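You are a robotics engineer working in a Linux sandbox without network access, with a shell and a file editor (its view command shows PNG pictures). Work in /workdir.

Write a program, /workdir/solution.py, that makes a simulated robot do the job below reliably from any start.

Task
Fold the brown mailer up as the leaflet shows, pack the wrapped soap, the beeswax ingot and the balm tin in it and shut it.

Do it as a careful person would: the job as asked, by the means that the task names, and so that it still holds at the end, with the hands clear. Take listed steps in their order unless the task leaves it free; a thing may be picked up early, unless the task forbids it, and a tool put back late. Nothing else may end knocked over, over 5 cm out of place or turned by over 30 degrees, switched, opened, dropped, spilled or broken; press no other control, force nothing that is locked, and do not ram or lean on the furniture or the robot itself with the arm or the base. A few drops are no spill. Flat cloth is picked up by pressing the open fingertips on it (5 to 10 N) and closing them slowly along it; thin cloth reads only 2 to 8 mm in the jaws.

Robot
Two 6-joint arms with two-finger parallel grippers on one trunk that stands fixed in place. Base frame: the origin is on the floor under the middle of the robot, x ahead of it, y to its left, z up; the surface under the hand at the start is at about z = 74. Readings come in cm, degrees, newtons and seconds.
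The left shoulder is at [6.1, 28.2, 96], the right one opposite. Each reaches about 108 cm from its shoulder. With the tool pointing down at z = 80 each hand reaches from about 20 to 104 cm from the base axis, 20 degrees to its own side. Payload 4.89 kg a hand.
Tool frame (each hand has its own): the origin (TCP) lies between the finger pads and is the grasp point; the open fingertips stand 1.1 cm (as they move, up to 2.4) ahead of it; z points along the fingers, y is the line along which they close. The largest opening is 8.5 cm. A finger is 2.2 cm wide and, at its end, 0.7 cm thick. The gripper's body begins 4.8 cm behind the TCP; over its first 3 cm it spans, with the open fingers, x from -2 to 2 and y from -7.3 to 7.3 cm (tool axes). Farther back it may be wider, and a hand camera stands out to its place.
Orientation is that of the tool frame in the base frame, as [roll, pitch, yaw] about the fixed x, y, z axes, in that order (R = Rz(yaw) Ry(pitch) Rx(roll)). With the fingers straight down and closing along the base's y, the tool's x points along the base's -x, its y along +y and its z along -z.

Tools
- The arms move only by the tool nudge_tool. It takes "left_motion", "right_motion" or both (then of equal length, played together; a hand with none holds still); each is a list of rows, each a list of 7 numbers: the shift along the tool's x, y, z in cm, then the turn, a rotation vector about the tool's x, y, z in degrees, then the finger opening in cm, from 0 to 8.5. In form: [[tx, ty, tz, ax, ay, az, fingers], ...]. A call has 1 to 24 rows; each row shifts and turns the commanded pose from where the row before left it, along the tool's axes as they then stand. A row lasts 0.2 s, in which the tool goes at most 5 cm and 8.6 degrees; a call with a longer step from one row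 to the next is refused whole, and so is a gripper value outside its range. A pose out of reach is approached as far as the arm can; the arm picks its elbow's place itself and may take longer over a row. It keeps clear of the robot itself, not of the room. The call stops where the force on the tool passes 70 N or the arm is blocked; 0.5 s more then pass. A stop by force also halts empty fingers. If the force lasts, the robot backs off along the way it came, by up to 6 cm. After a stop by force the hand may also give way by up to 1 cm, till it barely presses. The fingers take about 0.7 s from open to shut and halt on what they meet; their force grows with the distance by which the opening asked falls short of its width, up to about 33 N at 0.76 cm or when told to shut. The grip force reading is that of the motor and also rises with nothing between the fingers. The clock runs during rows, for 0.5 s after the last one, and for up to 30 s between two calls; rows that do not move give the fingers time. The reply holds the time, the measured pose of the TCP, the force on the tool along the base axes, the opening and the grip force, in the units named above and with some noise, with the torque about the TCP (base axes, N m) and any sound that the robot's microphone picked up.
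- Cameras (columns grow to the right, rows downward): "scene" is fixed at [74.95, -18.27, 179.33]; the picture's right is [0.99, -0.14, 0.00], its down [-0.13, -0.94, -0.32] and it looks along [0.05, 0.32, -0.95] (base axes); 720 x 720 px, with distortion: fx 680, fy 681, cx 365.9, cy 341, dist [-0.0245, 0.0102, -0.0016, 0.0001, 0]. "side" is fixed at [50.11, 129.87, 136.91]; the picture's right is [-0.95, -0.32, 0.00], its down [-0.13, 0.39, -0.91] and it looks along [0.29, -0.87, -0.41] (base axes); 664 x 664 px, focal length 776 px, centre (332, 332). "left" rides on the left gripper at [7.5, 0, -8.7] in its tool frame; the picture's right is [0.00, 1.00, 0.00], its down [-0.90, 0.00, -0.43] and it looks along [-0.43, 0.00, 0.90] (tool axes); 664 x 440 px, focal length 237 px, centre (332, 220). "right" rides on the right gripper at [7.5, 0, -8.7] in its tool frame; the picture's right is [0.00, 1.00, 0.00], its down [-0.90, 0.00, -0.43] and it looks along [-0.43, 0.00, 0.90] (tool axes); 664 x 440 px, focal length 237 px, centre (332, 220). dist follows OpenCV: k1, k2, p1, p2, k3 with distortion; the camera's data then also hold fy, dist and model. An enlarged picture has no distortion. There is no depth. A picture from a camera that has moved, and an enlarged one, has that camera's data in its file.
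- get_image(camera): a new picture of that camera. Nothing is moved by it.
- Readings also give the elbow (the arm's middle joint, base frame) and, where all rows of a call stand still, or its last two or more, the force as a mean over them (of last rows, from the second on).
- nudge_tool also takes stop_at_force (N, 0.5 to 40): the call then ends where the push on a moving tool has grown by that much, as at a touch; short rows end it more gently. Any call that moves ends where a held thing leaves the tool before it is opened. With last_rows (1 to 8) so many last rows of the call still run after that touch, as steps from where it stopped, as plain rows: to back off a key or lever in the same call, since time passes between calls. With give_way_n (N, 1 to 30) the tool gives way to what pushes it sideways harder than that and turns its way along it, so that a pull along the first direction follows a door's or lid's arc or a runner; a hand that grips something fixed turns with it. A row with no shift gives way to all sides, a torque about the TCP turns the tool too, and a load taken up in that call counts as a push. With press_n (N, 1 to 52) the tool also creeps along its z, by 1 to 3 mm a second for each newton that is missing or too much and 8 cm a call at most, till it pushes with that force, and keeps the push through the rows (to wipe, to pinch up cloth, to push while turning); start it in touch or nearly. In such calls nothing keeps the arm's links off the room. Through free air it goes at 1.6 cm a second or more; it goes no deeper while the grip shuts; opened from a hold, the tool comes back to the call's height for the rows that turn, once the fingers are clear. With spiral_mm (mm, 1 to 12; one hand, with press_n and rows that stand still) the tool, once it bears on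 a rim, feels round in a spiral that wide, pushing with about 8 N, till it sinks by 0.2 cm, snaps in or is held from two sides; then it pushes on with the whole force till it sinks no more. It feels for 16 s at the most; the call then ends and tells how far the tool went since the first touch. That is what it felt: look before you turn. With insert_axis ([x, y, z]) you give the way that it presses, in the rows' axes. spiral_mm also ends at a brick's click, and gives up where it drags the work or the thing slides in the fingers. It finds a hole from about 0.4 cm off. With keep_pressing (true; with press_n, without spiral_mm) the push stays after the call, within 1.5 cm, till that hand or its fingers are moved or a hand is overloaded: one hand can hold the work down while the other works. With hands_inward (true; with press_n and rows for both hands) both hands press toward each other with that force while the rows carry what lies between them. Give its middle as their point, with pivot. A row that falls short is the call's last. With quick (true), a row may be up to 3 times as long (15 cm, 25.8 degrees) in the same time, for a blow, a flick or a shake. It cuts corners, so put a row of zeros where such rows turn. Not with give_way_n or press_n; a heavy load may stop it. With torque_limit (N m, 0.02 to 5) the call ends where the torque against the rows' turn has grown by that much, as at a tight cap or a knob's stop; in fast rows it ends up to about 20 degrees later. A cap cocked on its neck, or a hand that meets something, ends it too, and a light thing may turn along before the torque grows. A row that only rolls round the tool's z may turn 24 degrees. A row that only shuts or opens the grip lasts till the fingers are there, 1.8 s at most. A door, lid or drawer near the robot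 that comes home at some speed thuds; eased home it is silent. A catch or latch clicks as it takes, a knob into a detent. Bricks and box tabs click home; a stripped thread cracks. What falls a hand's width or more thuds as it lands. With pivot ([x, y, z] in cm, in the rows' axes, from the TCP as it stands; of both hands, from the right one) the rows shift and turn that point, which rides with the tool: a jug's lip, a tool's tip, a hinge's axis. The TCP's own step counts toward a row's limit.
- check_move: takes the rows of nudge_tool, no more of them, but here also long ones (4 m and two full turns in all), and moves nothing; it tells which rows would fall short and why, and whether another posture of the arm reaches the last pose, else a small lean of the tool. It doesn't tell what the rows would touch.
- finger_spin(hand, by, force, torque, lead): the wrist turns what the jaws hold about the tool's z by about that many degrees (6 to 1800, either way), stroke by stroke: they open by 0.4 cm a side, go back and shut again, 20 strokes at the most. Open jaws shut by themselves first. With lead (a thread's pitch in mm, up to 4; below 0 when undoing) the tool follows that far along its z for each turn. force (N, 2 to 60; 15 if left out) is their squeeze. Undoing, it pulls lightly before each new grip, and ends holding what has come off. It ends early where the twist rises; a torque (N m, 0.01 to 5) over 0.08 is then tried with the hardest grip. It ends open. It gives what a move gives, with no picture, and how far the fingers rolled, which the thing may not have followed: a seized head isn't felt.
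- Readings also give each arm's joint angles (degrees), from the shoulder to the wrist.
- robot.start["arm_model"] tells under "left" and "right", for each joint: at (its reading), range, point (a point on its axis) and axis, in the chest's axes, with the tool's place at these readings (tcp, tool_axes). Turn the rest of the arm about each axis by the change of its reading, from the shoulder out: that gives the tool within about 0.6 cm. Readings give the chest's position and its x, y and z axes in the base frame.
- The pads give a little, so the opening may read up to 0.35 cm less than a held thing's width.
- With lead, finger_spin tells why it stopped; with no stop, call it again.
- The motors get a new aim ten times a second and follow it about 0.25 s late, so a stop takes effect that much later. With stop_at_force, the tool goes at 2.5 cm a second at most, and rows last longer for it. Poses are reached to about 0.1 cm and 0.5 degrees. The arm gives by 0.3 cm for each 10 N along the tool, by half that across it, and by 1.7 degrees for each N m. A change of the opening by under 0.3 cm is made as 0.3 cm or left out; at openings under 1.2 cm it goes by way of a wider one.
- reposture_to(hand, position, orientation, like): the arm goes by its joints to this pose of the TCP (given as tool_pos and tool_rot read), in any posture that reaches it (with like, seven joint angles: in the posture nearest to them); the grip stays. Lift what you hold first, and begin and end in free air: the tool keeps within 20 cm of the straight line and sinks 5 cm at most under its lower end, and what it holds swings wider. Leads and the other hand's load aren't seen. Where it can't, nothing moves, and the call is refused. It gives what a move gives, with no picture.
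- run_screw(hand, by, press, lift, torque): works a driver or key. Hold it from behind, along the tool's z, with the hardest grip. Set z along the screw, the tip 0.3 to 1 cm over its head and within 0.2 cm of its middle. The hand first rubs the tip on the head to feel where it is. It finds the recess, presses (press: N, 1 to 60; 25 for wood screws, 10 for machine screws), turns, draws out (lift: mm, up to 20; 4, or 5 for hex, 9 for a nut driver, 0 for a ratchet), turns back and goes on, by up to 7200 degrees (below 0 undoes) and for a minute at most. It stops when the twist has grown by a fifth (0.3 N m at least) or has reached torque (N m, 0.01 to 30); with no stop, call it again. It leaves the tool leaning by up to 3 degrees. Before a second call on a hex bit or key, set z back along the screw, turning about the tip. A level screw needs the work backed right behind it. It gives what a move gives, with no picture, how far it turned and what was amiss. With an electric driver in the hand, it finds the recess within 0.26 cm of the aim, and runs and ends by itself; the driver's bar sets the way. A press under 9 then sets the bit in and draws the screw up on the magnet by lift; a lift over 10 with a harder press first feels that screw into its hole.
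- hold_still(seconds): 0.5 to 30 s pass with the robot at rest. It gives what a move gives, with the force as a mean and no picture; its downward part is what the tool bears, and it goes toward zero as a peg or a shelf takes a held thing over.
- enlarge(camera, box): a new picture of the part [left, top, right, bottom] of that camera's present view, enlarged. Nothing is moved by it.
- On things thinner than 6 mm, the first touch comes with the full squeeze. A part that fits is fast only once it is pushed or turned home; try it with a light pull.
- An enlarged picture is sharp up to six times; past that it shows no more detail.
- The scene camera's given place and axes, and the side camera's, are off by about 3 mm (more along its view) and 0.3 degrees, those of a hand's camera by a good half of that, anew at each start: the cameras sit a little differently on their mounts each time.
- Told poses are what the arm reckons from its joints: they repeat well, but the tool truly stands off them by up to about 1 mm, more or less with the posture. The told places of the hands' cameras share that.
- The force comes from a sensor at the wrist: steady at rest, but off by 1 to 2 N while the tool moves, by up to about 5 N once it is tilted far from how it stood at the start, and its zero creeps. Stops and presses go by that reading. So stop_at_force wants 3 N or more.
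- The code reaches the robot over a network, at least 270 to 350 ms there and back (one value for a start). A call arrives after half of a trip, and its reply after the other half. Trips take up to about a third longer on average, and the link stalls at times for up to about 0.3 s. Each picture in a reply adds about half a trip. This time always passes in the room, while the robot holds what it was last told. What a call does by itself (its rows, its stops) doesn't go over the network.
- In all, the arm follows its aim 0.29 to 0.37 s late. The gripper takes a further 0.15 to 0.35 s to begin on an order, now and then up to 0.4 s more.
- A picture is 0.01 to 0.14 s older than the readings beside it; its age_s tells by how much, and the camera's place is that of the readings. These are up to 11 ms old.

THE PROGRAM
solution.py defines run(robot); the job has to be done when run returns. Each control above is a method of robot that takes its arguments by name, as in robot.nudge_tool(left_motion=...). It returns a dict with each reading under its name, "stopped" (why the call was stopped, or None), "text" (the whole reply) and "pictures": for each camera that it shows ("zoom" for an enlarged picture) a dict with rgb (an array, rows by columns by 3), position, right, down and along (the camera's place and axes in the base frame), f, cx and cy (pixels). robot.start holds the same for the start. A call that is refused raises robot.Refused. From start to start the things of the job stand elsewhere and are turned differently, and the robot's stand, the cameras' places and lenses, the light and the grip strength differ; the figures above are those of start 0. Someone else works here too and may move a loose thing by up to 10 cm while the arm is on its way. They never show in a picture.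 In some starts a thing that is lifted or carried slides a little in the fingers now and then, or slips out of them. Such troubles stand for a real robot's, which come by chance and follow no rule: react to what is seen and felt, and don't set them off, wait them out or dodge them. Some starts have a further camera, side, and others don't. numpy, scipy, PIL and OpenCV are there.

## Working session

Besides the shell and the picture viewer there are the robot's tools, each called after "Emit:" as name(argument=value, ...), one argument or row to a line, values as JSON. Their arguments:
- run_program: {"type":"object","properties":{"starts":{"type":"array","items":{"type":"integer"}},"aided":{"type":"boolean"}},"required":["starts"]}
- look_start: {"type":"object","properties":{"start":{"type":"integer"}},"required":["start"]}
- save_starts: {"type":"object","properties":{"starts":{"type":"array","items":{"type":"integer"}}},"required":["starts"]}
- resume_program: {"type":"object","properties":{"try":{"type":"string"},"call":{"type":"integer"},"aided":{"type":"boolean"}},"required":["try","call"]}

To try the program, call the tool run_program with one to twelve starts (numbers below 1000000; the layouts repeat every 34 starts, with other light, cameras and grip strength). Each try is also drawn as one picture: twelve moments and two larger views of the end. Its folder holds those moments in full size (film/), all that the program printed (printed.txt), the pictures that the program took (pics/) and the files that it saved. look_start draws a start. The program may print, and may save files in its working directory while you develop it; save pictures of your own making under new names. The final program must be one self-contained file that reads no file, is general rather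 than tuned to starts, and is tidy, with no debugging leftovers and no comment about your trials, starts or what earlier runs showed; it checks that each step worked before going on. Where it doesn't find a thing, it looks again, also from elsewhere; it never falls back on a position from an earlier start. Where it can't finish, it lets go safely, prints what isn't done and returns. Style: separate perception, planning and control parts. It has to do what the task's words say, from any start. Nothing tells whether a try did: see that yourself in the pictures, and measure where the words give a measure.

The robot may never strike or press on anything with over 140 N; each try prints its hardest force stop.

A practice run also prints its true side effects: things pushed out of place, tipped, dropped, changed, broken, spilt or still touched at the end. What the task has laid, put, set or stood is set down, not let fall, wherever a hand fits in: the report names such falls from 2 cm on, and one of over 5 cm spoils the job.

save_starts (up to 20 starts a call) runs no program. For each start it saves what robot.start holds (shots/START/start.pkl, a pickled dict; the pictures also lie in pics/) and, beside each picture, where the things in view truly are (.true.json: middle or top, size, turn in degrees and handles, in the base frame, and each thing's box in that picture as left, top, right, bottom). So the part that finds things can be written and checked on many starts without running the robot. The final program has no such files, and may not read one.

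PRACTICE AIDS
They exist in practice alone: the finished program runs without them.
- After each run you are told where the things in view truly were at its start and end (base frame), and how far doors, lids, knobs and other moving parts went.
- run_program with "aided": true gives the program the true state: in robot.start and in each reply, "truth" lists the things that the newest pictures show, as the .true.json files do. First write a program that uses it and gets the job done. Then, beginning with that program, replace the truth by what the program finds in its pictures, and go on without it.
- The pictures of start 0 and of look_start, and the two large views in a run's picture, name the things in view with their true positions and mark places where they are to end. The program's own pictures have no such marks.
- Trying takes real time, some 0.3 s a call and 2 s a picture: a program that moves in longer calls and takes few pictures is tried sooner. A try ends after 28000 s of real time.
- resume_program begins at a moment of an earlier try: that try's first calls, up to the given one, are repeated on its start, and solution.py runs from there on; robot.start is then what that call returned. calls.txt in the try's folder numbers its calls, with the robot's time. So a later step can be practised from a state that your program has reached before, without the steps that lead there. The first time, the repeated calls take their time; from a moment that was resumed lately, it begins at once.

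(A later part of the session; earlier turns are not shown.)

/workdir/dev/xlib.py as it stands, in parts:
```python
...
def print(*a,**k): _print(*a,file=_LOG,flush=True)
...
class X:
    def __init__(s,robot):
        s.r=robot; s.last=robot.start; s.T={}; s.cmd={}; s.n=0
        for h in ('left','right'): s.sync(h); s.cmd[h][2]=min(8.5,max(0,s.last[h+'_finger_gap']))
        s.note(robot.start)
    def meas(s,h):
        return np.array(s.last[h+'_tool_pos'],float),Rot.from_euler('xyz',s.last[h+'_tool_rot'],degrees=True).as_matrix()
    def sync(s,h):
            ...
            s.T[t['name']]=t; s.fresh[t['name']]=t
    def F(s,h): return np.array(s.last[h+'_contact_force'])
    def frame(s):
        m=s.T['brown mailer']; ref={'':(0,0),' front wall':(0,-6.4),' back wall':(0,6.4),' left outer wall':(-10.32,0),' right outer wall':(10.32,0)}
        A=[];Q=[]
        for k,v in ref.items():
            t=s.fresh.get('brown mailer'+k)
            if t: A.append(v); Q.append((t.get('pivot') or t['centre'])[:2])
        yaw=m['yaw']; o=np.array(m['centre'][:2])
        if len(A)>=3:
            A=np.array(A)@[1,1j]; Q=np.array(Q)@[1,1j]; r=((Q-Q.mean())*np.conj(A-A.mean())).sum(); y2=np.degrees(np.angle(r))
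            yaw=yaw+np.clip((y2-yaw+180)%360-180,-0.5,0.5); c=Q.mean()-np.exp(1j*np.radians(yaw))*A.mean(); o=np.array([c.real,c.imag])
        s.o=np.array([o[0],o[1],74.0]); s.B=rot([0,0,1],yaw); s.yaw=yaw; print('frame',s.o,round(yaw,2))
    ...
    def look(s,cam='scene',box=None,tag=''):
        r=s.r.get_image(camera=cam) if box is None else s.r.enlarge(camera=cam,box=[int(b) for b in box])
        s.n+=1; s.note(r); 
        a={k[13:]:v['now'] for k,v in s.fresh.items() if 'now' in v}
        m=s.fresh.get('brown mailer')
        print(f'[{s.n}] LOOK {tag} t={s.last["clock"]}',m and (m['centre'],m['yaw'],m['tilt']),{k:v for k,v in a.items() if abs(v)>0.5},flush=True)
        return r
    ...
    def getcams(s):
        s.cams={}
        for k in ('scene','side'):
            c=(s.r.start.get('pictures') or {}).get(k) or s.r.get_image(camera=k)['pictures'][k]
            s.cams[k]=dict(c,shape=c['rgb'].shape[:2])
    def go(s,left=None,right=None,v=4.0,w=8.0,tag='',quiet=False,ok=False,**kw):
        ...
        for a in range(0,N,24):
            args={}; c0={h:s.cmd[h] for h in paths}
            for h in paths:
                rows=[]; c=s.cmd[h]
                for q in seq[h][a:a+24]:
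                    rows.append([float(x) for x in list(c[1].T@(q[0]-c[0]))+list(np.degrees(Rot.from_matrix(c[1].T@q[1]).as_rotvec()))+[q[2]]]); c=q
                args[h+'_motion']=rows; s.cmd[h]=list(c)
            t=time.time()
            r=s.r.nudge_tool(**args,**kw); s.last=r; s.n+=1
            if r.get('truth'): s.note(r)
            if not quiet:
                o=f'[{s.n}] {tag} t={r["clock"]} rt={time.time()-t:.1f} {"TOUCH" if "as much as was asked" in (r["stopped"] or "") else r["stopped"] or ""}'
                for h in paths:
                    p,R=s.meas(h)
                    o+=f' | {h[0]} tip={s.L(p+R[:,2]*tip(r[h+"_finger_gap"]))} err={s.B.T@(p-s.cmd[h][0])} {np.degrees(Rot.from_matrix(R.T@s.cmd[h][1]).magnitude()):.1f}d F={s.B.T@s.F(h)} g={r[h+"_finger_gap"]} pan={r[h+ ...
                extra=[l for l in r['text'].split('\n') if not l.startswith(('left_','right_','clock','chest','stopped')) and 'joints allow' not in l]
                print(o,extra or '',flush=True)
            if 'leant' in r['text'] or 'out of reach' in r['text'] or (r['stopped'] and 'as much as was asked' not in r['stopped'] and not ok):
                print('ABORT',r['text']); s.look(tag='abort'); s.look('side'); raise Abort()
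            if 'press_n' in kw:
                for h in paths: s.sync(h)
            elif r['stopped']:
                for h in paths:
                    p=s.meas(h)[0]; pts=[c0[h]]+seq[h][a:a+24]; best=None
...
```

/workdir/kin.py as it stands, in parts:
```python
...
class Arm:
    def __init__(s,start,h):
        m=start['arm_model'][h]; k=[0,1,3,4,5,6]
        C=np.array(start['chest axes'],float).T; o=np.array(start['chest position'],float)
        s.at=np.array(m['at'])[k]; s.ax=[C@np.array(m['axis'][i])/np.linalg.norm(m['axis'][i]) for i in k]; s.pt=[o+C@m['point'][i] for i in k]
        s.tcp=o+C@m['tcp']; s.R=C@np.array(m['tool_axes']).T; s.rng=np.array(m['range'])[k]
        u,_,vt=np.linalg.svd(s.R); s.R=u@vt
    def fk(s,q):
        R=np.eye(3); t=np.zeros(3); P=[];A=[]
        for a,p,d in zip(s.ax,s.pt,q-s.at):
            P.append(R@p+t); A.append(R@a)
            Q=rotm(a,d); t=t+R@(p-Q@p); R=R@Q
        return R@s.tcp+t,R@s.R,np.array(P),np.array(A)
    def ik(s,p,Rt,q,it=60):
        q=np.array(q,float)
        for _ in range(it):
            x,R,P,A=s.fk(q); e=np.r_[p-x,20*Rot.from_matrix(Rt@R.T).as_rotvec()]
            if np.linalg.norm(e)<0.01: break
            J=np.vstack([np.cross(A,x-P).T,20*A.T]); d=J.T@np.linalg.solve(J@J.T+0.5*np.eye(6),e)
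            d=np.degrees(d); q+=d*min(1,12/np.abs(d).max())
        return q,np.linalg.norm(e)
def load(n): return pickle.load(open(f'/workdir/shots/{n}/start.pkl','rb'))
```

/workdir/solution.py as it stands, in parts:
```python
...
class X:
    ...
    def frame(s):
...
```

```bash
cd /workdir; cat lay.py | head -40; cat > /tmp/t.py <<'EOF'
import json,glob,numpy as np
np.set_printoptions(precision=1,suppress=True)
L={}
for n in range(34):
    T={}
    for f in glob.glob(f'shots/{n}/pics/*.true.json'):
        d=json.load(open(f)); d=d if isinstance(d,list) else d.get('things',d)
        for t in d: T[t['name']]=t
    m=T['brown mailer']; o=complex(*m['centre'][:2]); e=np.exp(1j*np.radians(m['yaw']))
    it=T.get('order board') or T.get('beeswax ingot')
    b=complex(*it['centre'][:2]); be=np.exp(1j*np.radians(it['yaw']))
    cs=[b+be*complex(a,c) for a in(-6.5,6.5) for c in (-13,13)]
    s=1 if m['yaw']<-90 else -1
    r=o+e*complex(16.8,-7.4*s); l=o+e*complex(-16.8,7.4*s); r2=o+e*complex(16.8,7.4*s)
    top=max(cs,key=lambda z:z.imag)
    print(n,f"{o.real:.0f},{o.imag:.0f},{m['yaw']:.0f}  R {abs(r-(6-42j)):.0f} ({abs(r2-(6-42j)):.0f}) L {abs(l-(6+42j)):.0f} board {b.real:.0f},{b.imag:.0f},{it['yaw']:.0f} top {top.real:.0f},{top.imag:.0f} xmin {min(z.real for z in cs):.0f}")
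    L[n]=dict(o=[o.real,o.imag],yaw=m['yaw'],b=[b.real,b.imag],byaw=it['yaw'])
json.dump(L,open('layouts.json','w'))
EOF
python3 /tmp/t.py
```

```text
from ortho import *
s=2.2
tiles=[]
for k in range(34):
    c=load(f'shots/{k}/pics/000_scene.png')
    im=ortho(c,[0,0],-90,(-80,50),(40,135),s,74).copy()
    for x in range(40,136,10):
        y=int((135-x)*s); cv2.line(im,(0,y),(8,y),(255,0,0),1)
    y=int((135-60)*s); cv2.line(im,(0,y),(999,y),(255,0,0),1)
    cv2.line(im,(int(80*s),0),(int(80*s),999),(255,0,0),1)
    cv2.putText(im,str(k),(10,20),0,0.7,(255,255,0),2)
    tiles.append(im)
while len(tiles)%6: tiles.append(tiles[0]*0)
cv2.imwrite('pics/lay.png',np.vstack([np.hstack(tiles[i:i+6]) for i in range(0,len(tiles),6)])[:,:,::-1])
0 73,29,-112  R 79 (86) L 80 board 88,-10,167 top 84,4 xmin 79
1 73,18,-74  R 92 (77) L 56 board 89,-20,-48 top 95,-6 xmin 75
2 71,27,-59  R 99 (84) L 50 board 84,-11,-86 top 97,-4 xmin 71
3 74,26,-57  R 101 (87) L 53 board 88,-12,-3 top 82,1 xmin 81
4 70,22,-71  R 91 (77) L 52 board 75,-12,77 top 63,-2 xmin 60
5 75,29,-84  R 96 (83) L 60 board 74,-16,-75 top 84,-6 xmin 59
6 72,26,-77  R 93 (80) L 55 board 82,-22,130 top 87,-9 xmin 68
7 79,29,-161  R 91 (83) L 92 board 73,-19,-150 top 72,-4 xmin 61
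8 77,17,-127  R 74 (78) L 88 board 80,-17,46 top 76,-3 xmin 67
9 72,24,-70  R 94 (80) L 53 board 76,-22,-159 top 78,-7 xmin 66
10 77,30,-54  R 107 (93) L 56 board 77,-9,89 top 64,-2 xmin 64
11 74,29,-44  R 107 (92) L 51 board 74,-11,-67 top 84,0 xmin 60
12 81,28,-167  R 93 (85) L 95 board 76,-14,-119 top 68,-2 xmin 61
13 75,23,-96  R 77 (88) L 78 board 84,-10,-14 top 81,4 xmin 74
14 78,21,-68  R 99 (84) L 59 board 75,-16,174 top 69,-3 xmin 67
15 72,28,-73  R 96 (82) L 54 board 73,-12,-161 top 75,3 xmin 62
16 71,32,-101  R 80 (89) L 76 board 88,-12,-52 top 94,1 xmin 74
17 72,20,-73  R 92 (78) L 55 board 86,-21,81 top 74,-12 xmin 72
18 74,24,-111  R 76 (84) L 81 board 71,-22,4 top 77,-9 xmin 64
19 74,25,-42  R 105 (91) L 52 board 79,-9,-32 top 80,6 xmin 66
20 71,29,-103  R 78 (87) L 76 board 78,-12,27 top 78,3 xmin 66
21 76,23,-78  R 95 (81) L 60 board 84,-17,-87 top 97,-10 xmin 71
22 73,23,-62  R 97 (83) L 53 board 74,-17,-146 top 72,-3 xmin 61
23 73,32,-45  R 107 (93) L 50 board 86,-11,178 top 80,3 xmin 79
24 74,24,-46  R 104 (89) L 53 board 75,-22,-163 top 77,-8 xmin 65
25 78,24,-35  R 110 (96) L 56 board 76,-19,-167 top 80,-5 xmin 67
26 78,14,-47  R 101 (87) L 58 board 75,-18,-100 top 63,-9 xmin 61
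27 76,25,-64  R 100 (86) L 56 board 78,-22,1 top 85,-9 xmin 72
28 77,27,-70  R 101 (87) L 59 board 80,-6,97 top 93,2 xmin 67
29 76,40,-141  R 93 (90) L 88 board 81,1,-98 top 69,9 xmin 67
30 78,24,-77  R 97 (84) L 61 board 86,-19,15 top 88,-4 xmin 76
31 72,25,-67  R 96 (82) L 53 board 73,-17,178 top 67,-4 xmin 66
32 72,21,-74  R 92 (78) L 55 board 81,-22,-93 top 68,-14 xmin 67
33 73,29,-97  R 80 (90) L 77 board 88,-22,-15 top 85,-7 xmin 78
```

```bash
mkdir -p /workdir/src && cd /workdir/src && cat > a_geom.py <<'EOF'
from collections import namedtuple

import cv2
import numpy as np
from scipy import ndimage, optimize
from scipy.spatial.transform import Rotation

# ============================================================================
# Geometry (cm, degrees)
# ============================================================================
# Box frame: origin on the table under the middle of the mailer's floor,
# u to the right, v toward the lid, z up.

U, V, UP = np.eye(3)
LEFT, RIGHT = -1, 1
HAND = {LEFT: "left", RIGHT: "right"}
SIDES = (LEFT, RIGHT)

Pose = namedtuple("Pose", "p R gap")


def sin(deg):
    return np.sin(np.radians(deg))


def cos(deg):
    return np.cos(np.radians(deg))


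def unit(vec):
    vec = np.asarray(vec, float)
    return vec / np.linalg.norm(vec)


def wrap(deg, period=360):
    return (deg + period / 2) % period - period / 2


def rot(axis, deg):
    x, y, z = unit(axis)
    K = np.array([[0, -z, y], [z, 0, -x], [-y, x, 0]])
    return np.eye(3) + sin(deg) * K + (1 - cos(deg)) * K @ K


def turn_between(R0, R1):
    """Rotation vector in degrees, in the axes of R0, that leads to R1."""
    return Rotation.from_matrix(R0.T @ R1).as_rotvec(degrees=True)


def blend(a, b, share):
    turn = Rotation.from_rotvec(share * turn_between(a.R, b.R), degrees=True).as_matrix()
    return Pose(a.p + share * (b.p - a.p), a.R @ turn, a.gap + share * (b.gap - a.gap))


def shifted(pose, by, gap=None):
    return Pose(pose.p + np.asarray(by, float), pose.R, pose.gap if gap is None else gap)


def sweep(start, end, step):
    return np.linspace(start, end, 1 + max(1, int(np.ceil(abs(end - start) / step))))


class Frame:
    """A place and a turn about the vertical."""

    def __init__(self, x, y, z, yaw):
        self.origin, self.yaw, self.R = np.array([x, y, z], float), yaw, rot(UP, yaw)

    def to_world(self, points):
        return np.asarray(points, float) @ self.R.T + self.origin

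    def to_local(self, points):
        return (np.asarray(points, float) - self.origin) @ self.R

    def pose(self, local):
        return Pose(self.to_world(local.p), self.R @ local.R, local.gap)

    def local_pose(self, pose):
        return Pose(self.to_local(pose.p), self.R.T @ pose.R, pose.gap)


def inside(polygon, points):
    """Which of the 2-D points lie in the polygon."""
    x, y = points[:, :1], points[:, 1:2]
    (x0, y0), (x1, y1) = polygon.T, np.roll(polygon, -1, 0).T
    crossing = ((y0 > y) != (y1 > y)) & (x < x0 + (y - y0) * (x1 - x0) / np.where(y1 == y0, 1, y1 - y0))
    return crossing.sum(1) % 2 == 1


def along_outline(corners, spacing, closed=True):
    corners = np.asarray(corners, float)
    ends = np.roll(corners, -1, 0) if closed else corners[1:]
    return np.vstack([np.linspace(a, b, 2 + int(np.linalg.norm(b - a) / spacing)) for a, b in zip(corners, ends)])


# ---------------------------------------------------------------- the mailer

CARD = 0.3
Panel = namedtuple("Panel", "parent hinge axis outline")


def _both_halves(right_half):
    return list(right_half) + [(-u, v) for u, v in reversed(right_half)]


def _mailer_panels():
    notch = [(1.05, -13.1), (0.9, -12.55), (0.5, -12.15)]
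    ear = [(10, 6.6), (15.4, 6.6), (15.75, 6.95), (15.75, 11.3), (13.3, 12.8), (10, 12.9)]
    wing = [(9.2, 13.4), (10.4, 13.65), (11.6, 14.25), (12.7, 15.3), (13.9, 16.9), (14.95, 18.5),
            (14.95, 22.8), (9.2, 24.9)]
    inner = [(17.81, -6.1), (24.23, -5.75), (24.23, 5.75), (17.81, 6.1)]
    table = {
        "floor": (None, (0, 0), U, _both_halves([(10.32, -6.4), (10.32, 6.4)])),
        "front": ("floor", (0, -6.4), -U, _both_halves([(10, -6.4), (10, -13.1)] + notch)),
        "back": ("floor", (0, 6.4), U, _both_halves([(10, 6.4), (10, 13.2)])),
        "lid": ("back", (0, 13.2), U, _both_halves([(9.2, 13.2), (9.2, 25.64)])),
        "flap": ("lid", (0, 25.64), U, _both_halves([(8.7, 25.64), (8.7, 30.1), (8.2, 31.3), (7.0, 31.8)])),
    }
    for s in SIDES:
        for name, parent, hinge_u, outline in (
                ("front ear", "front", 10, [(u, -v) for u, v in ear]),
                ("back ear", "back", 10, ear),
                ("outer", "floor", 10.32, [(10.32, -6.45), (17.13, -6.45), (17.13, 6.45), (10.32, 6.45)]),
                ("top", ("outer", s), 17.13, [(17.13, -6.1), (17.81, -6.1), (17.81, 6.1), (17.13, 6.1)]),
                ("inner", ("top", s), 17.81, inner),
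                ("wing", "lid", 9.2, wing)):
            table[name, s] = (parent, (s * hinge_u, 0), -s * V, [(s * u, v) for u, v in outline])
    return {name: Panel(parent, np.array([*hinge, CARD / 2]), axis, np.array(outline, float))
            for name, (parent, hinge, axis, outline) in table.items()}


PANELS = _mailer_panels()


def panel_motion(name, angles):
    """(R, t) that carries points of the flat blank to where the folded panel has them."""
    panel = PANELS[name]
    if panel.parent is None:
        return np.eye(3), np.zeros(3)
    R, t = panel_motion(panel.parent, angles)
    fold = rot(panel.axis, angles.get(name, 0))
    return R @ fold, t + R @ (panel.hinge - fold @ panel.hinge)


def panel_point(name, angles, u, v, z=CARD / 2):
    R, t = panel_motion(name, angles)
    return R @ [u, v, z] + t


# --------------------------------------------------------------- the gripper

OPEN = 8.5
PAD_HALF_WIDTH, PAD_THICKNESS, PAD_LENGTH = 1.1, 0.6, 3.7


def tip_reach(gap):
    """How far the fingertips stand ahead of the TCP; they swing forward as they close."""
    return np.sqrt(5.749 ** 2 - (gap / 2 - 0.57) ** 2) - 3.3


def finger_points(gap):
    """Points on the edges of both pads, in tool axes, from midway between the fingertips."""
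    edges = [np.linspace((x, s * y, 0), (x, s * y, -PAD_LENGTH), 38)
             for s in SIDES for x in (-PAD_HALF_WIDTH, PAD_HALF_WIDTH) for y in (gap / 2, gap / 2 + PAD_THICKNESS)]
    return np.vstack(edges)


def leaning(azimuth=0, tilt=0, roll=0):
    """Tool axes, in the box frame, of a hand whose wrist leans toward the azimuth (0 is +u).

    Upright and with no roll, the fingers close along u and the camera is on the -v side.
    """
    upright = rot(UP, roll) @ np.column_stack([-V, -U, -UP])
    return rot([-sin(azimuth), cos(azimuth), 0], tilt) @ upright


def tip_at(point, R, gap=0.0):
    return Pose(np.asarray(point, float) - R[:, 2] * tip_reach(gap), R, gap)


def tip_of(pose):
    return pose.p + pose.R[:, 2] * tip_reach(pose.gap)


def standing_at(u, v, z, R, gap=0.0):
    """Pose with the fingertips over (u, v) and their lowest corner at height z."""
    return tip_at([u, v, z - (finger_points(gap) @ R[2]).min()], R, gap)


def against(name, angles, u, v, R, gap=0.0, clear=0.0, face=-1):
    """Pose whose fingers touch a panel's outer (face -1) or inner (+1) side, the tips by its point (u, v)."""
    Rp, t = panel_motion(name, angles)
    points = finger_points(gap) @ (Rp.T @ R).T + [u, v, 0]
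    over = points[inside(PANELS[name].outline, points), 2]
    height = -over.max() - clear if face < 0 else CARD - over.min() + clear
    return tip_at(Rp @ [u, v, height] + t, R, gap)
EOF
cat > b_ctrl.py <<'EOF'


# ============================================================================
# Control
# ============================================================================

class Failure(Exception):
    """A step could not be done."""


class Arms:
    """Moves both hands through absolute poses, keeping account of what was commanded."""

    MAX_ROWS = 24

    def __init__(self, robot):
        self.robot, self.reading = robot, robot.start
        self.commanded = {s: self.measured(s)._replace(gap=float(np.clip(self.gap(s), 0, OPEN))) for s in SIDES}

    def gap(self, side):
        return self.reading[HAND[side] + "_finger_gap"]

    def force(self, side):
        return np.array(self.reading[HAND[side] + "_contact_force"])

    def measured(self, side):
        R = Rotation.from_euler("xyz", self.reading[HAND[side] + "_tool_rot"], degrees=True).as_matrix()
        return Pose(np.array(self.reading[HAND[side] + "_tool_pos"], float), R, self.gap(side))

    def move(self, paths, speed=4.5, turn=8.0, **options):
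        """Play the paths ({side: poses}) together. True if a touch that was asked for ended them."""
        steps = self._steps(paths, speed, turn)
        for first in range(0, len(steps), self.MAX_ROWS):
            if self._play(steps[first:first + self.MAX_ROWS], options):
                return True
        return False

    def _steps(self, paths, speed, turn):
        steps, now = [], {s: self.commanded[s] for s in paths}
        for i in range(max(map(len, paths.values()))):
            goal = {s: path[min(i, len(path) - 1)] for s, path in paths.items()}
            need = max(max(np.linalg.norm(goal[s].p - now[s].p) / speed,
                           np.linalg.norm(turn_between(now[s].R, goal[s].R)) / turn) for s in paths)
            count = max(1, int(np.ceil(need - 1e-6)))
            steps += [{s: blend(now[s], goal[s], k / count) for s in paths} for k in range(1, count + 1)]
            now = goal
        return steps

    def _play(self, steps, options):
        tracks = {s: [self.commanded[s]] + [step[s] for step in steps] for s in steps[0]}
        rows = {HAND[s] + "_motion": [[*map(float, a.R.T @ (b.p - a.p)), *map(float, turn_between(a.R, b.R)),
                                       float(np.clip(b.gap, 0, OPEN))] for a, b in zip(track, track[1:])]
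                for s, track in tracks.items()}
        self.reading = self.robot.nudge_tool(**rows, **options)
        stopped = self.reading["stopped"]
        touched = bool(stopped) and "as much as was asked" in stopped
        for s, track in tracks.items():
            if touched:
                self.commanded[s] = self._nearest(track, self.measured(s).p)
            elif stopped:
                self.commanded[s] = self.measured(s)._replace(gap=track[0].gap)
            else:
                self.commanded[s] = track[-1]
        if stopped and not touched:
            raise Failure("the arm was stopped: " + stopped)
        if "out of reach" in self.reading["text"]:
            raise Failure("a pose was out of reach")
        return touched

    @staticmethod
    def _nearest(track, point):
        options = []
        for a, b in zip(track, track[1:]):
            step = b.p - a.p
            options.append(blend(a, b, np.clip((point - a.p) @ step / (step @ step + 1e-12), 0, 1)))
        return min(options, key=lambda pose: np.linalg.norm(pose.p - point))
EOF
cat > x_dev.py <<'EOF'


# ---- development only ----
import time
np.set_printoptions(precision=2, suppress=True, linewidth=200)
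_LOG=open('log.txt','w')
def log(*a): print(*a,file=_LOG,flush=True)
TRUE={'front wall':'front','back wall':'back','lid':'lid','tuck flap':'flap'}
for _s in SIDES:
    for _k,_n in (('front ear','front ear'),('back ear','back ear'),('outer wall','outer'),('wall top','top'),('inner wall','inner'),('lid wing','wing')): TRUE[HAND[_s]+' '+_k]=(_n,_s)
def short(k): return k if isinstance(k,str) else 'LR'[k[1]>0]+k[0].replace('front ','f').replace('back ','b')
class Spy:
    """wraps the robot: logs calls, gathers truth"""
    def __init__(s,r):
        s._r=r; s.start=r.start; s.Refused=r.Refused; s.n=0; s.T={}; s.fresh={}; s.note(r.start); s.tag=''; s.job=None; s.ang={}
    def note(s,r):
        if r.get('truth'):
            s.fresh={t['name']:t for t in r['truth']}; s.T.update(s.fresh)
    def angles(s,src=None):
        return {TRUE[k[13:]]:t['now'] for k,t in (src or s.fresh).items() if k[13:] in TRUE and 'now' in t}
    def __getattr__(s,name):
        def call(**kw):
            r=getattr(s._r,name)(**kw); s.n+=1; s.note(r)
            o=f'[{s.n}] {s.tag}'; s.tag=''
            if name in ('get_image','enlarge'):
                m=s.fresh.get('brown mailer')
                o+=f" LOOK {kw['camera']} {m and (m['centre'],m['yaw'],m['tilt'])} "+' '.join(f'{short(k)}={v}' for k,v in s.angles().items() if abs(v)>0.6) if r.get('truth') else f" LOOK {kw['camera']}"
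            elif name=='nudge_tool':
                st=r['stopped'] or ''
                o+=f" t={r['clock']} {'TOUCH' if 'as much as was asked' in st else st}"
                f=getattr(s.job,'frame',None) or Frame(0,0,0,0)
                for h in ('left','right'):
                    F=np.array(r[h+'_contact_force'])
                    if h+'_motion' in kw or np.linalg.norm(F)>4:
                        R=Rotation.from_euler('xyz',r[h+'_tool_rot'],degrees=True).as_matrix(); g=r[h+'_finger_gap']
                        o+=f" | {h[0]} {f.to_local(tip_of(Pose(np.array(r[h+'_tool_pos']),R,g)))} F{np.round(F@f.R,1)} g{g} p{r[h+'_joint angles'][0]:.0f}"
                ex=[l for l in r['text'].split('\n') if not l.startswith(('left_','right_','clock','chest','stopped')) and 'joints allow' not in l]
                if ex: o+=' '+str(ex)
            else: o+=' '+name+' '+r['text'][:600]
            log(o)
            return r
        return call
    def true_frame(s):
        m=s.T['brown mailer']; ref={'':(0,0),' front wall':(0,-6.4),' back wall':(0,6.4),' left outer wall':(-10.32,0),' right outer wall':(10.32,0)}
        A=[];Q=[]
        for k,v in ref.items():
            t=s.fresh.get('brown mailer'+k)
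            if t: A.append(v); Q.append((t.get('pivot') or t['centre'])[:2])
        yaw=m['yaw']; c=complex(*m['centre'][:2])
        if len(A)>=3:
            A=np.array(A)@[1,1j]; Q=np.array(Q)@[1,1j]; y2=np.degrees(np.angle(((Q-Q.mean())*np.conj(A-A.mean())).sum()))
            yaw=yaw+np.clip(wrap(y2-yaw),-0.5,0.5); c=Q.mean()-np.exp(1j*np.radians(yaw))*A.mean()
        return Frame(c.real,c.imag,74.0,yaw)
    def zoom(s,cam,P,size,tag=''):
        if not hasattr(s,'cams'): s.cams={}
        if cam not in s.cams: s.cams[cam]=(s.start.get('pictures') or {}).get(cam) or s.get_image(camera=cam)['pictures'][cam]
        c=s.cams[cam]; d=np.asarray(P)-c['position']; z=d@c['along']
        x=c['f']*(d@c['right'])/z+c['cx']; y=c['f']*(d@c['down'])/z+c['cy']; r=c['f']*size/z/2
        H,W=c['rgb'].shape[:2]; x=np.clip(x,r,W-r); y=np.clip(y,r,H-r); s.tag=tag
        return s.enlarge(camera=cam,box=[int(x-r),int(y-r),int(x+r),int(y+r)])
EOF
cd /workdir; cat > clr.py <<'EOF'
"""offline clearance of the gripper model to the panels"""
import sys; sys.path.insert(0,'/workdir')
exec(open('/workdir/src/a_geom.py').read())
np.set_printoptions(precision=1,suppress=True,linewidth=200)
def _box(x,y,z,d=0.6):
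    g=np.stack(np.meshgrid(*[np.linspace(a,b,2+int(abs(b-a)/d)) for a,b in (x,y,z)]),-1)
    m=np.zeros(g.shape[:3],bool); m[[0,-1]]=1; m[:,[0,-1]]=1; m[:,:,[0,-1]]=1
    return g[m]
def _link(a,b,hx,r):
    out=[]
    for c in np.linspace(a,b,9):
        for t in range(0,360,60):
            for x in (-hx,0,hx): out.append((x,c[0]+r*cos(t),c[1]+r*sin(t)))
    return np.array(out)
def _cyl(r,z0,z1): return np.array([(r*cos(t),r*sin(t),z) for t in range(0,360,15) for z in np.arange(z0,z1,1.)])
def parts(g):
    """in tool axes from TCP"""
    t=tip_reach(g); h=g/2; P={}
    fj=np.array([h+0.75,t-4.45]); cj=np.array([h+2.55,t-5.1]); sj=np.array([1.32,-7.75]); a=(1-g/8.5)*0.8
    dj=np.array([3.06+3.15*np.cos(a)+.376*np.sin(a),-8.35+3.15*np.sin(a)-.376*np.cos(a)])
    mir=lambda p:np.vstack([p,p*[1,-1,1]])
    P['pad']=mir(_box((-1.1,1.1),(h,h+.7),(t-3.75,t),.3))
    P['link']=mir(np.vstack([_link(fj,cj,1.35,.6),_link([h+.9,t-2.6],fj+[.6,0],.75,.5),_link(fj,sj,1.95,.6),_link(cj,dj,.8,.6),_link(dj,[3.06,-8.35],1.,.6)]))
    P['body']=np.vstack([_box((-3,3),(-4.2,4.2),(-10,-6.5),1),_cyl(3.9,-19,-9),_cyl(4.5,-29,-19)])
    P['cam']=_box((3.5,9.6),(-2.2,2.2),(-12,-7.8),1)
    P['conn']=_box((-6.5,-3.5),(-1.5,1.5),(-13,-9),1)
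    return P
def dist_panel(name,angles,pts):
    R,t=panel_motion(name,angles); q=(pts-t)@R; poly=PANELS[name].outline
    a=poly[None]; b=np.roll(poly,-1,0)[None]; p=q[:,None,:2]; f=np.clip(((p-a)*(b-a)).sum(-1)/((b-a)**2).sum(-1),0,1)
    d=np.linalg.norm(p-a-f[...,None]*(b-a),axis=-1).min(1); ins=inside(poly,q); d[ins]=0
    dz=np.abs(q[:,2]-.15)-.15
    return np.where(ins,dz,np.hypot(d,np.maximum(dz,0))).min()
def cloud(pose): return {k:v@pose.R.T+pose.p for k,v in parts(pose.gap).items()}
def report(tag,poses,angles,lim=1.5,edge=-4.2,other=None):
    if isinstance(angles,dict): angles=[angles]*len(poses)
    worst={}
    for i,(p,a) in enumerate(zip(poses,angles)):
        C=cloud(p)
        for k,pts in C.items():
            for n in PANELS:
                d=dist_panel(n,a,pts)
                if d<worst.get((k,n),(lim,))[0]: worst[k,n]=(d,i)
            d=np.maximum(pts[:,2],edge-pts[:,1]).min()
            if d<worst.get((k,'table'),(lim,))[0]: worst[k,'table']=(d,i)
        if other is not None:
            from scipy.spatial import cKDTree
            o=other[i] if isinstance(other,list) else other
            d=cKDTree(np.vstack(list(cloud(o).values()))).query(np.vstack(list(C.values())))[0].min()
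            if d<worst.get(('hand','other'),(6,))[0]: worst['hand','other']=(d,i)
    print(tag,'; '.join(f'{k}-{n if isinstance(n,str) else "LR"[n[1]>0]+n[0]} {d:.1f}@{i}' for (k,n),(d,i) in sorted(worst.items(),key=lambda kv:kv[1][0])))
import kin
_st=kin.load(33); ARM={LEFT:kin.Arm(_st,'left'),RIGHT:kin.Arm(_st,'right')}
def joints(side,pose,y0=22,x0=61.3):
    w=Frame(x0,y0,74,-90).pose(pose); A=ARM[side]; q=A.at; s=Pose(*A.fk(q)[:2],0)
    for f in np.linspace(0,1,8): b=blend(s,w,f); q,e=A.ik(b.p,b.R,q)
    return q,round(e,1)
EOF
cat > /tmp/t.py <<'EOF'
exec(open('/workdir/clr.py').read())
H=standing_at(3,0,.3,leaning(-60,38),4)
R=leaning(180,50,90)
A=[{'back':a,'lid':10,('wing',-1):8} for a in sweep(0,110,10)]
report('hold back',[H]*len(A),A)
report('fold back',[against(('wing',-1),a,-12.8,20.5,R) for a in A],A,other=H)
print(joints(RIGHT,H),joints(RIGHT,H,35),joints(LEFT,against(('wing',-1),A[0],-12.8,20.5,R)),joints(LEFT,against(('wing',-1),A[-1],-12.8,20.5,R)))
S=standing_at(3,-11,-1.3,leaning(-10,20),4); print(joints(RIGHT,S),joints(RIGHT,S,35))
H=standing_at(4,0,.3,leaning(-15,30),4)
R=leaning(-90,50)
A=[{'back':90,'front':a} for a in sweep(0,110,10)]
report('hold front',[H]*len(A),A)
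P=[against('front',a,-4,-11.5,R) for a in A]
report('fold front',P,A,other=H)
print(joints(RIGHT,H),joints(RIGHT,H,35),joints(LEFT,P[0]),joints(LEFT,P[-1]))
EOF
python3 /tmp/t.py
```

```text
hold back pad-floor -0.0@0; conn-lid -0.0@11; conn-flap 0.2@11; pad-table 0.3@0; conn-Rwing 0.4@11
fold back pad-table -1.7@0; link-Lwing -0.1@6; pad-Lwing -0.1@8; link-table -0.0@0
(array([ 40.5,  53. ,  89.7, 180.1,  96.5,  38.4]), np.float64(0.0)) (array([ 48.1,  63.2,  65.6, 165.4, 101. ,  44.4]), np.float64(0.0)) (array([-20.1,  58.2,  70.1, 106.1,  44. ,  60.3]), np.float64(0.0)) (array([-26.8,  24.6, 106.3, 102.7,  46.9,  51.9]), np.float64(0.0))
(array([ 39.2,  46.2,  92.8, 154.4,  77.1,  40.9]), np.float64(0.0)) (array([ 46.8,  57.2,  69.5, 143.7,  79.2,  48.4]), np.float64(0.0))
hold front pad-floor -0.0@0; pad-table 0.3@0; body-Rfront ear 0.7@11; link-front 1.2@11; conn-Rwing 1.2@0; conn-lid 1.3@0; link-Rfront ear 1.3@11; body-front 1.3@11
fold front pad-front -0.0@4; link-front 0.3@1; hand-other 4.6@11
(array([ 31.3,  50.2,  86.3, 159.2,  69.8,  35.4]), np.float64(0.0)) (array([ 39.6,  60.8,  64. , 150. ,  73.2,  43.4]), np.float64(0.0)) (array([  6.1,  64.1, 146.1, 260. ,  94.7,   3.9]), np.float64(0.0)) (array([  4.9,  42. , 143.7, 235.6,  93.7,   3.1]), np.float64(0.0))
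```

```bash
cd /workdir; cat > /tmp/t.py <<'EOF'
exec(open('/workdir/clr.py').read())
A=[{'back':a,'lid':10,('wing',-1):8} for a in sweep(10,110,10)]
for az,t,v,g in ((-70,40,-1,4),(-90,38,-1,6),(-90,40,0,6),(-90,43,0,6),(-45,40,-1,4)):
    H=standing_at(4,v,.3,leaning(az,t),g)
    report(f'hold back {az,t,v}',[H]*len(A),A); print(joints(RIGHT,H),joints(RIGHT,H,35))
EOF
python3 /tmp/t.py
```

```text
hold back (-70, 40, -1) pad-floor -0.0@0; pad-table 0.3@0
(array([ 43.1,  53.3,  90.8, 181.7, 104.6,  38.1]), np.float64(0.0)) (array([ 50.3,  63.4,  66.5, 165.8, 109. ,  44.2]), np.float64(0.0))
hold back (-90, 38, -1) pad-floor 0.0@0; pad-table 0.3@0
(array([ 46.7,  55.4,  82.9, 166.5, 116.6,  39.9]), np.float64(0.0)) (array([ 53. ,  67.3,  55.2, 147.7, 119.5,  46.3]), np.float64(0.0))
hold back (-90, 40, 0) pad-floor -0.0@0; pad-table 0.3@0
(array([ 46.5,  56.6,  82. , 168.6, 117.8,  38.9]), np.float64(0.0)) (array([ 52.8,  68.4,  54.2, 149.5, 120.8,  45.3]), np.float64(0.0))
hold back (-90, 43, 0) pad-floor -0.0@0; pad-table 0.3@0; cam-front 1.4@0
(array([ 47.1,  57.5,  82.5, 172.4, 120. ,  38.2]), np.float64(0.0)) (array([ 53.4,  69.1,  54.8, 153. , 123.2,  44.6]), np.float64(0.0))
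hold back (-45, 40, -1) pad-floor -0.0@0; conn-lid 0.0@10; conn-Rwing 0.0@10; pad-table 0.3@0; conn-flap 1.4@10
(array([ 36.5,  51.3,  95.2, 186.2,  84.6,  38.5]), np.float64(0.0)) (array([ 44.9,  60.5,  73.2, 173.7,  89.9,  44.9]), np.float64(0.0))
```

```bash
cd /workdir/src && cat > y_steps.py <<'EOF'


STIFFNESS = 22.0  # N per cm that a hand is told to go into what it presses on
AHEAD = Frame(0, 0, 0, -90)


class Job:
    def __init__(self, robot):
        self.robot, self.arms = robot, Arms(robot)
        self.table, self.edge = 74.0, 57.0
        self.angles = {}
        self.frame = None

    # -- moves in the box frame
    def go(self, paths, tag='', **options):
        self.robot.tag = tag
        return self.arms.move({s: [self.frame.pose(p) for p in path] for s, path in paths.items()}, **options)

    def at(self, side):
        return self.frame.local_pose(self.arms.commanded[side])

    def raised(self, pose, height):
        return shifted(pose, UP * max(0, height - tip_of(pose)[2]))

    def over(self, side, pose, height):
        """Path up to that height, across and down to the pose."""
        return [self.raised(self.at(side), height), self.raised(pose, height), pose]

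    def hold(self, side, u, v, R, gap, height, force=25):
        spot = standing_at(u, v, CARD, R, gap)
        self.go({side: self.over(side, shifted(spot, UP * 1.2), height)}, 'to hold')
        self.go({side: [shifted(spot, -UP * force / STIFFNESS)]}, 'hold', speed=0.5)

    def look(self, tag=''):
        self.robot.tag = tag
        self.robot.get_image(camera='scene')
        self.frame = self.robot.true_frame()
        self.angles.update(self.robot.angles())

    def peek(self, tag='', at=(0, 0, 5), size=45, cam='side'):
        self.robot.zoom(cam, self.frame.to_world(at), size, tag)
        self.angles.update(self.robot.angles())

    # -- steps
    def place(self, goal):
        f = self.frame
        way = 1 if wrap(f.yaw - goal.yaw) < -25 else -1
        R = leaning()
        notch = lambda s, clear, z: standing_at(s * (15.75 + PAD_THICKNESS + clear), s * way * (6.45 + PAD_HALF_WIDTH + clear), z, R)
        self.go({s: self.over(s, notch(s, 1.5, 2), 15) for s in SIDES}, 'to cage')
        self.go({s: [notch(s, 1.5, 0.02), notch(s, 0.2, 0.02), notch(s, 0.2, 0.02)] for s in SIDES}, 'cage', speed=0.7)
        way_points = [Frame(*(f.origin + k * (goal.origin - f.origin)), f.yaw + k * wrap(goal.yaw - f.yaw)) for k in np.linspace(0, 1, 13)[1:]]
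        self.robot.tag = 'carry'
        self.arms.move({s: [w.pose(notch(s, 0.2, 0.02)) for w in way_points + [goal]] for s in SIDES}, speed=1.6, turn=4)
        self.frame = goal
        self.go({s: [notch(s, 1.2, 0.1), notch(s, 1.2, 4), notch(s, 4, 14)] for s in SIDES}, 'uncage', speed=2.5)

    def back_wall(self, over=110):
        R = leaning(180, 50, 90)
        wing = ('wing', LEFT)
        seesaw = lambda z: standing_at(3, -10.8, z, leaning(-10, 20), 4)
        under = lambda u, z: standing_at(u, 20.5, z, R)
        self.go({RIGHT: self.over(RIGHT, seesaw(1.5), 8), LEFT: self.over(LEFT, under(-18, 0.7), 8)}, 'to seesaw')
        self.go({RIGHT: [seesaw(-1.4)] * 2}, 'seesaw', speed=0.4)
        self.go({LEFT: [under(-13.3, 0.7)]}, 'under', speed=1.5)
        self.peek('seesaw', (0, 8, 2), 55)
        self.go({RIGHT: [seesaw(1)]}, 'let down', speed=0.4)
        self.hold(RIGHT, 4, -1, leaning(-70, 40), 4, 4)
        self.look('held')
        path = lambda a: against(wing, {'back': a, 'lid': 10, wing: 8}, -13.3, 20.5, R)
        self.go({LEFT: [path(a) for a in sweep(8, over, 7)] + [path(over)] * 2}, 'fold back')
        self.peek('back over')
        self.go({LEFT: [path(a) for a in sweep(over, over - 42, 7)]}, 'ease')
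        self.peek('back free')
        self.go({LEFT: [shifted(self.at(LEFT), (-8, 0, 0))]}, 'away')

    def front_wall(self, overs=(107,)):
        R = leaning(-90, 50)
        path = lambda a: against('front', {'front': a}, -4, -11.5, R)
        self.go({RIGHT: [self.raised(self.at(RIGHT), 2)]}, 'up')
        self.hold(RIGHT, 4, -0.5, leaning(-15, 30), 4, 2)
        start = path(-12)
        self.go({LEFT: self.over(LEFT, shifted(start, (-16, -6, 12)), 0)[1:] + [shifted(start, (0, -4.5, 6)), shifted(start, (0, -4.5, 0)), start]}, 'under front')
        a = -12
        for over in overs:
            self.go({LEFT: [path(a) for a in sweep(a, over, 7)] + [path(over)] * 2}, f'fold front {over}')
            self.peek('front over')
            a = over - 32
            self.go({LEFT: [path(a) for a in sweep(over, a, 7)]}, 'ease')
            self.peek('front free')
EOF
cat > e8.py <<'EOF'
def main(j):
    r=j.robot; j.frame=r.true_frame()
    R=AHEAD.R@leaning()
    j.arms.move({RIGHT:[tip_at([52,-22,95],R),tip_at([52,-22,73],R)]})
    r.tag='edge'; j.arms.move({RIGHT:[tip_at([58,-22,73],R)]},speed=.3,stop_at_force=3)
    log('edge',tip_of(j.arms.measured(RIGHT))+[1.1,0,0])
    j.arms.move({RIGHT:[tip_at([52,-22,73],R),tip_at([52,-22,90],R)]})
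    j.place(Frame(61.3,22,74,-90))
    j.look('placed')
    j.back_wall()
    j.look('back done')
    j.front_wall((45,90,107))
    r.hold_still(seconds=20)
    j.peek('20 s later')
    j.go({LEFT:[shifted(j.at(LEFT),(0,-3,3)),shifted(j.at(LEFT),(-14,-5,14))]})
    j.go({RIGHT:[j.raised(j.at(RIGHT),12)]})
    j.look('end')
EOF
cat > z_run.py <<'EOF'
def run(robot):
    spy=Spy(robot); j=Job(spy); spy.job=j
    try: main(j)
    except Failure as e:
        log('FAIL',e,j.arms.reading['text']); print('FAIL',e); spy.get_image(camera='scene'); spy.get_image(camera='side')
EOF
cat > ../mk <<'EOF'
#!/bin/bash
cd /workdir/src; cat a_geom.py b_ctrl.py x_dev.py y_steps.py $1.py z_run.py > ../solution.py; cd ..; python3 -m py_compile solution.py && rm -rf __pycache__
EOF
chmod +x ../mk; ../mk e8; cat ../lg
```

```text
#!/bin/bash
for r in /workdir/runs/$1*; do echo $r; find $r -name log.txt | xargs tail -n ${2:-+1} | sed 's/ rt=[0-9.]*//; s/brown mailer //g; s/  */ /g' | cut -c1-${3:-220}; done
```

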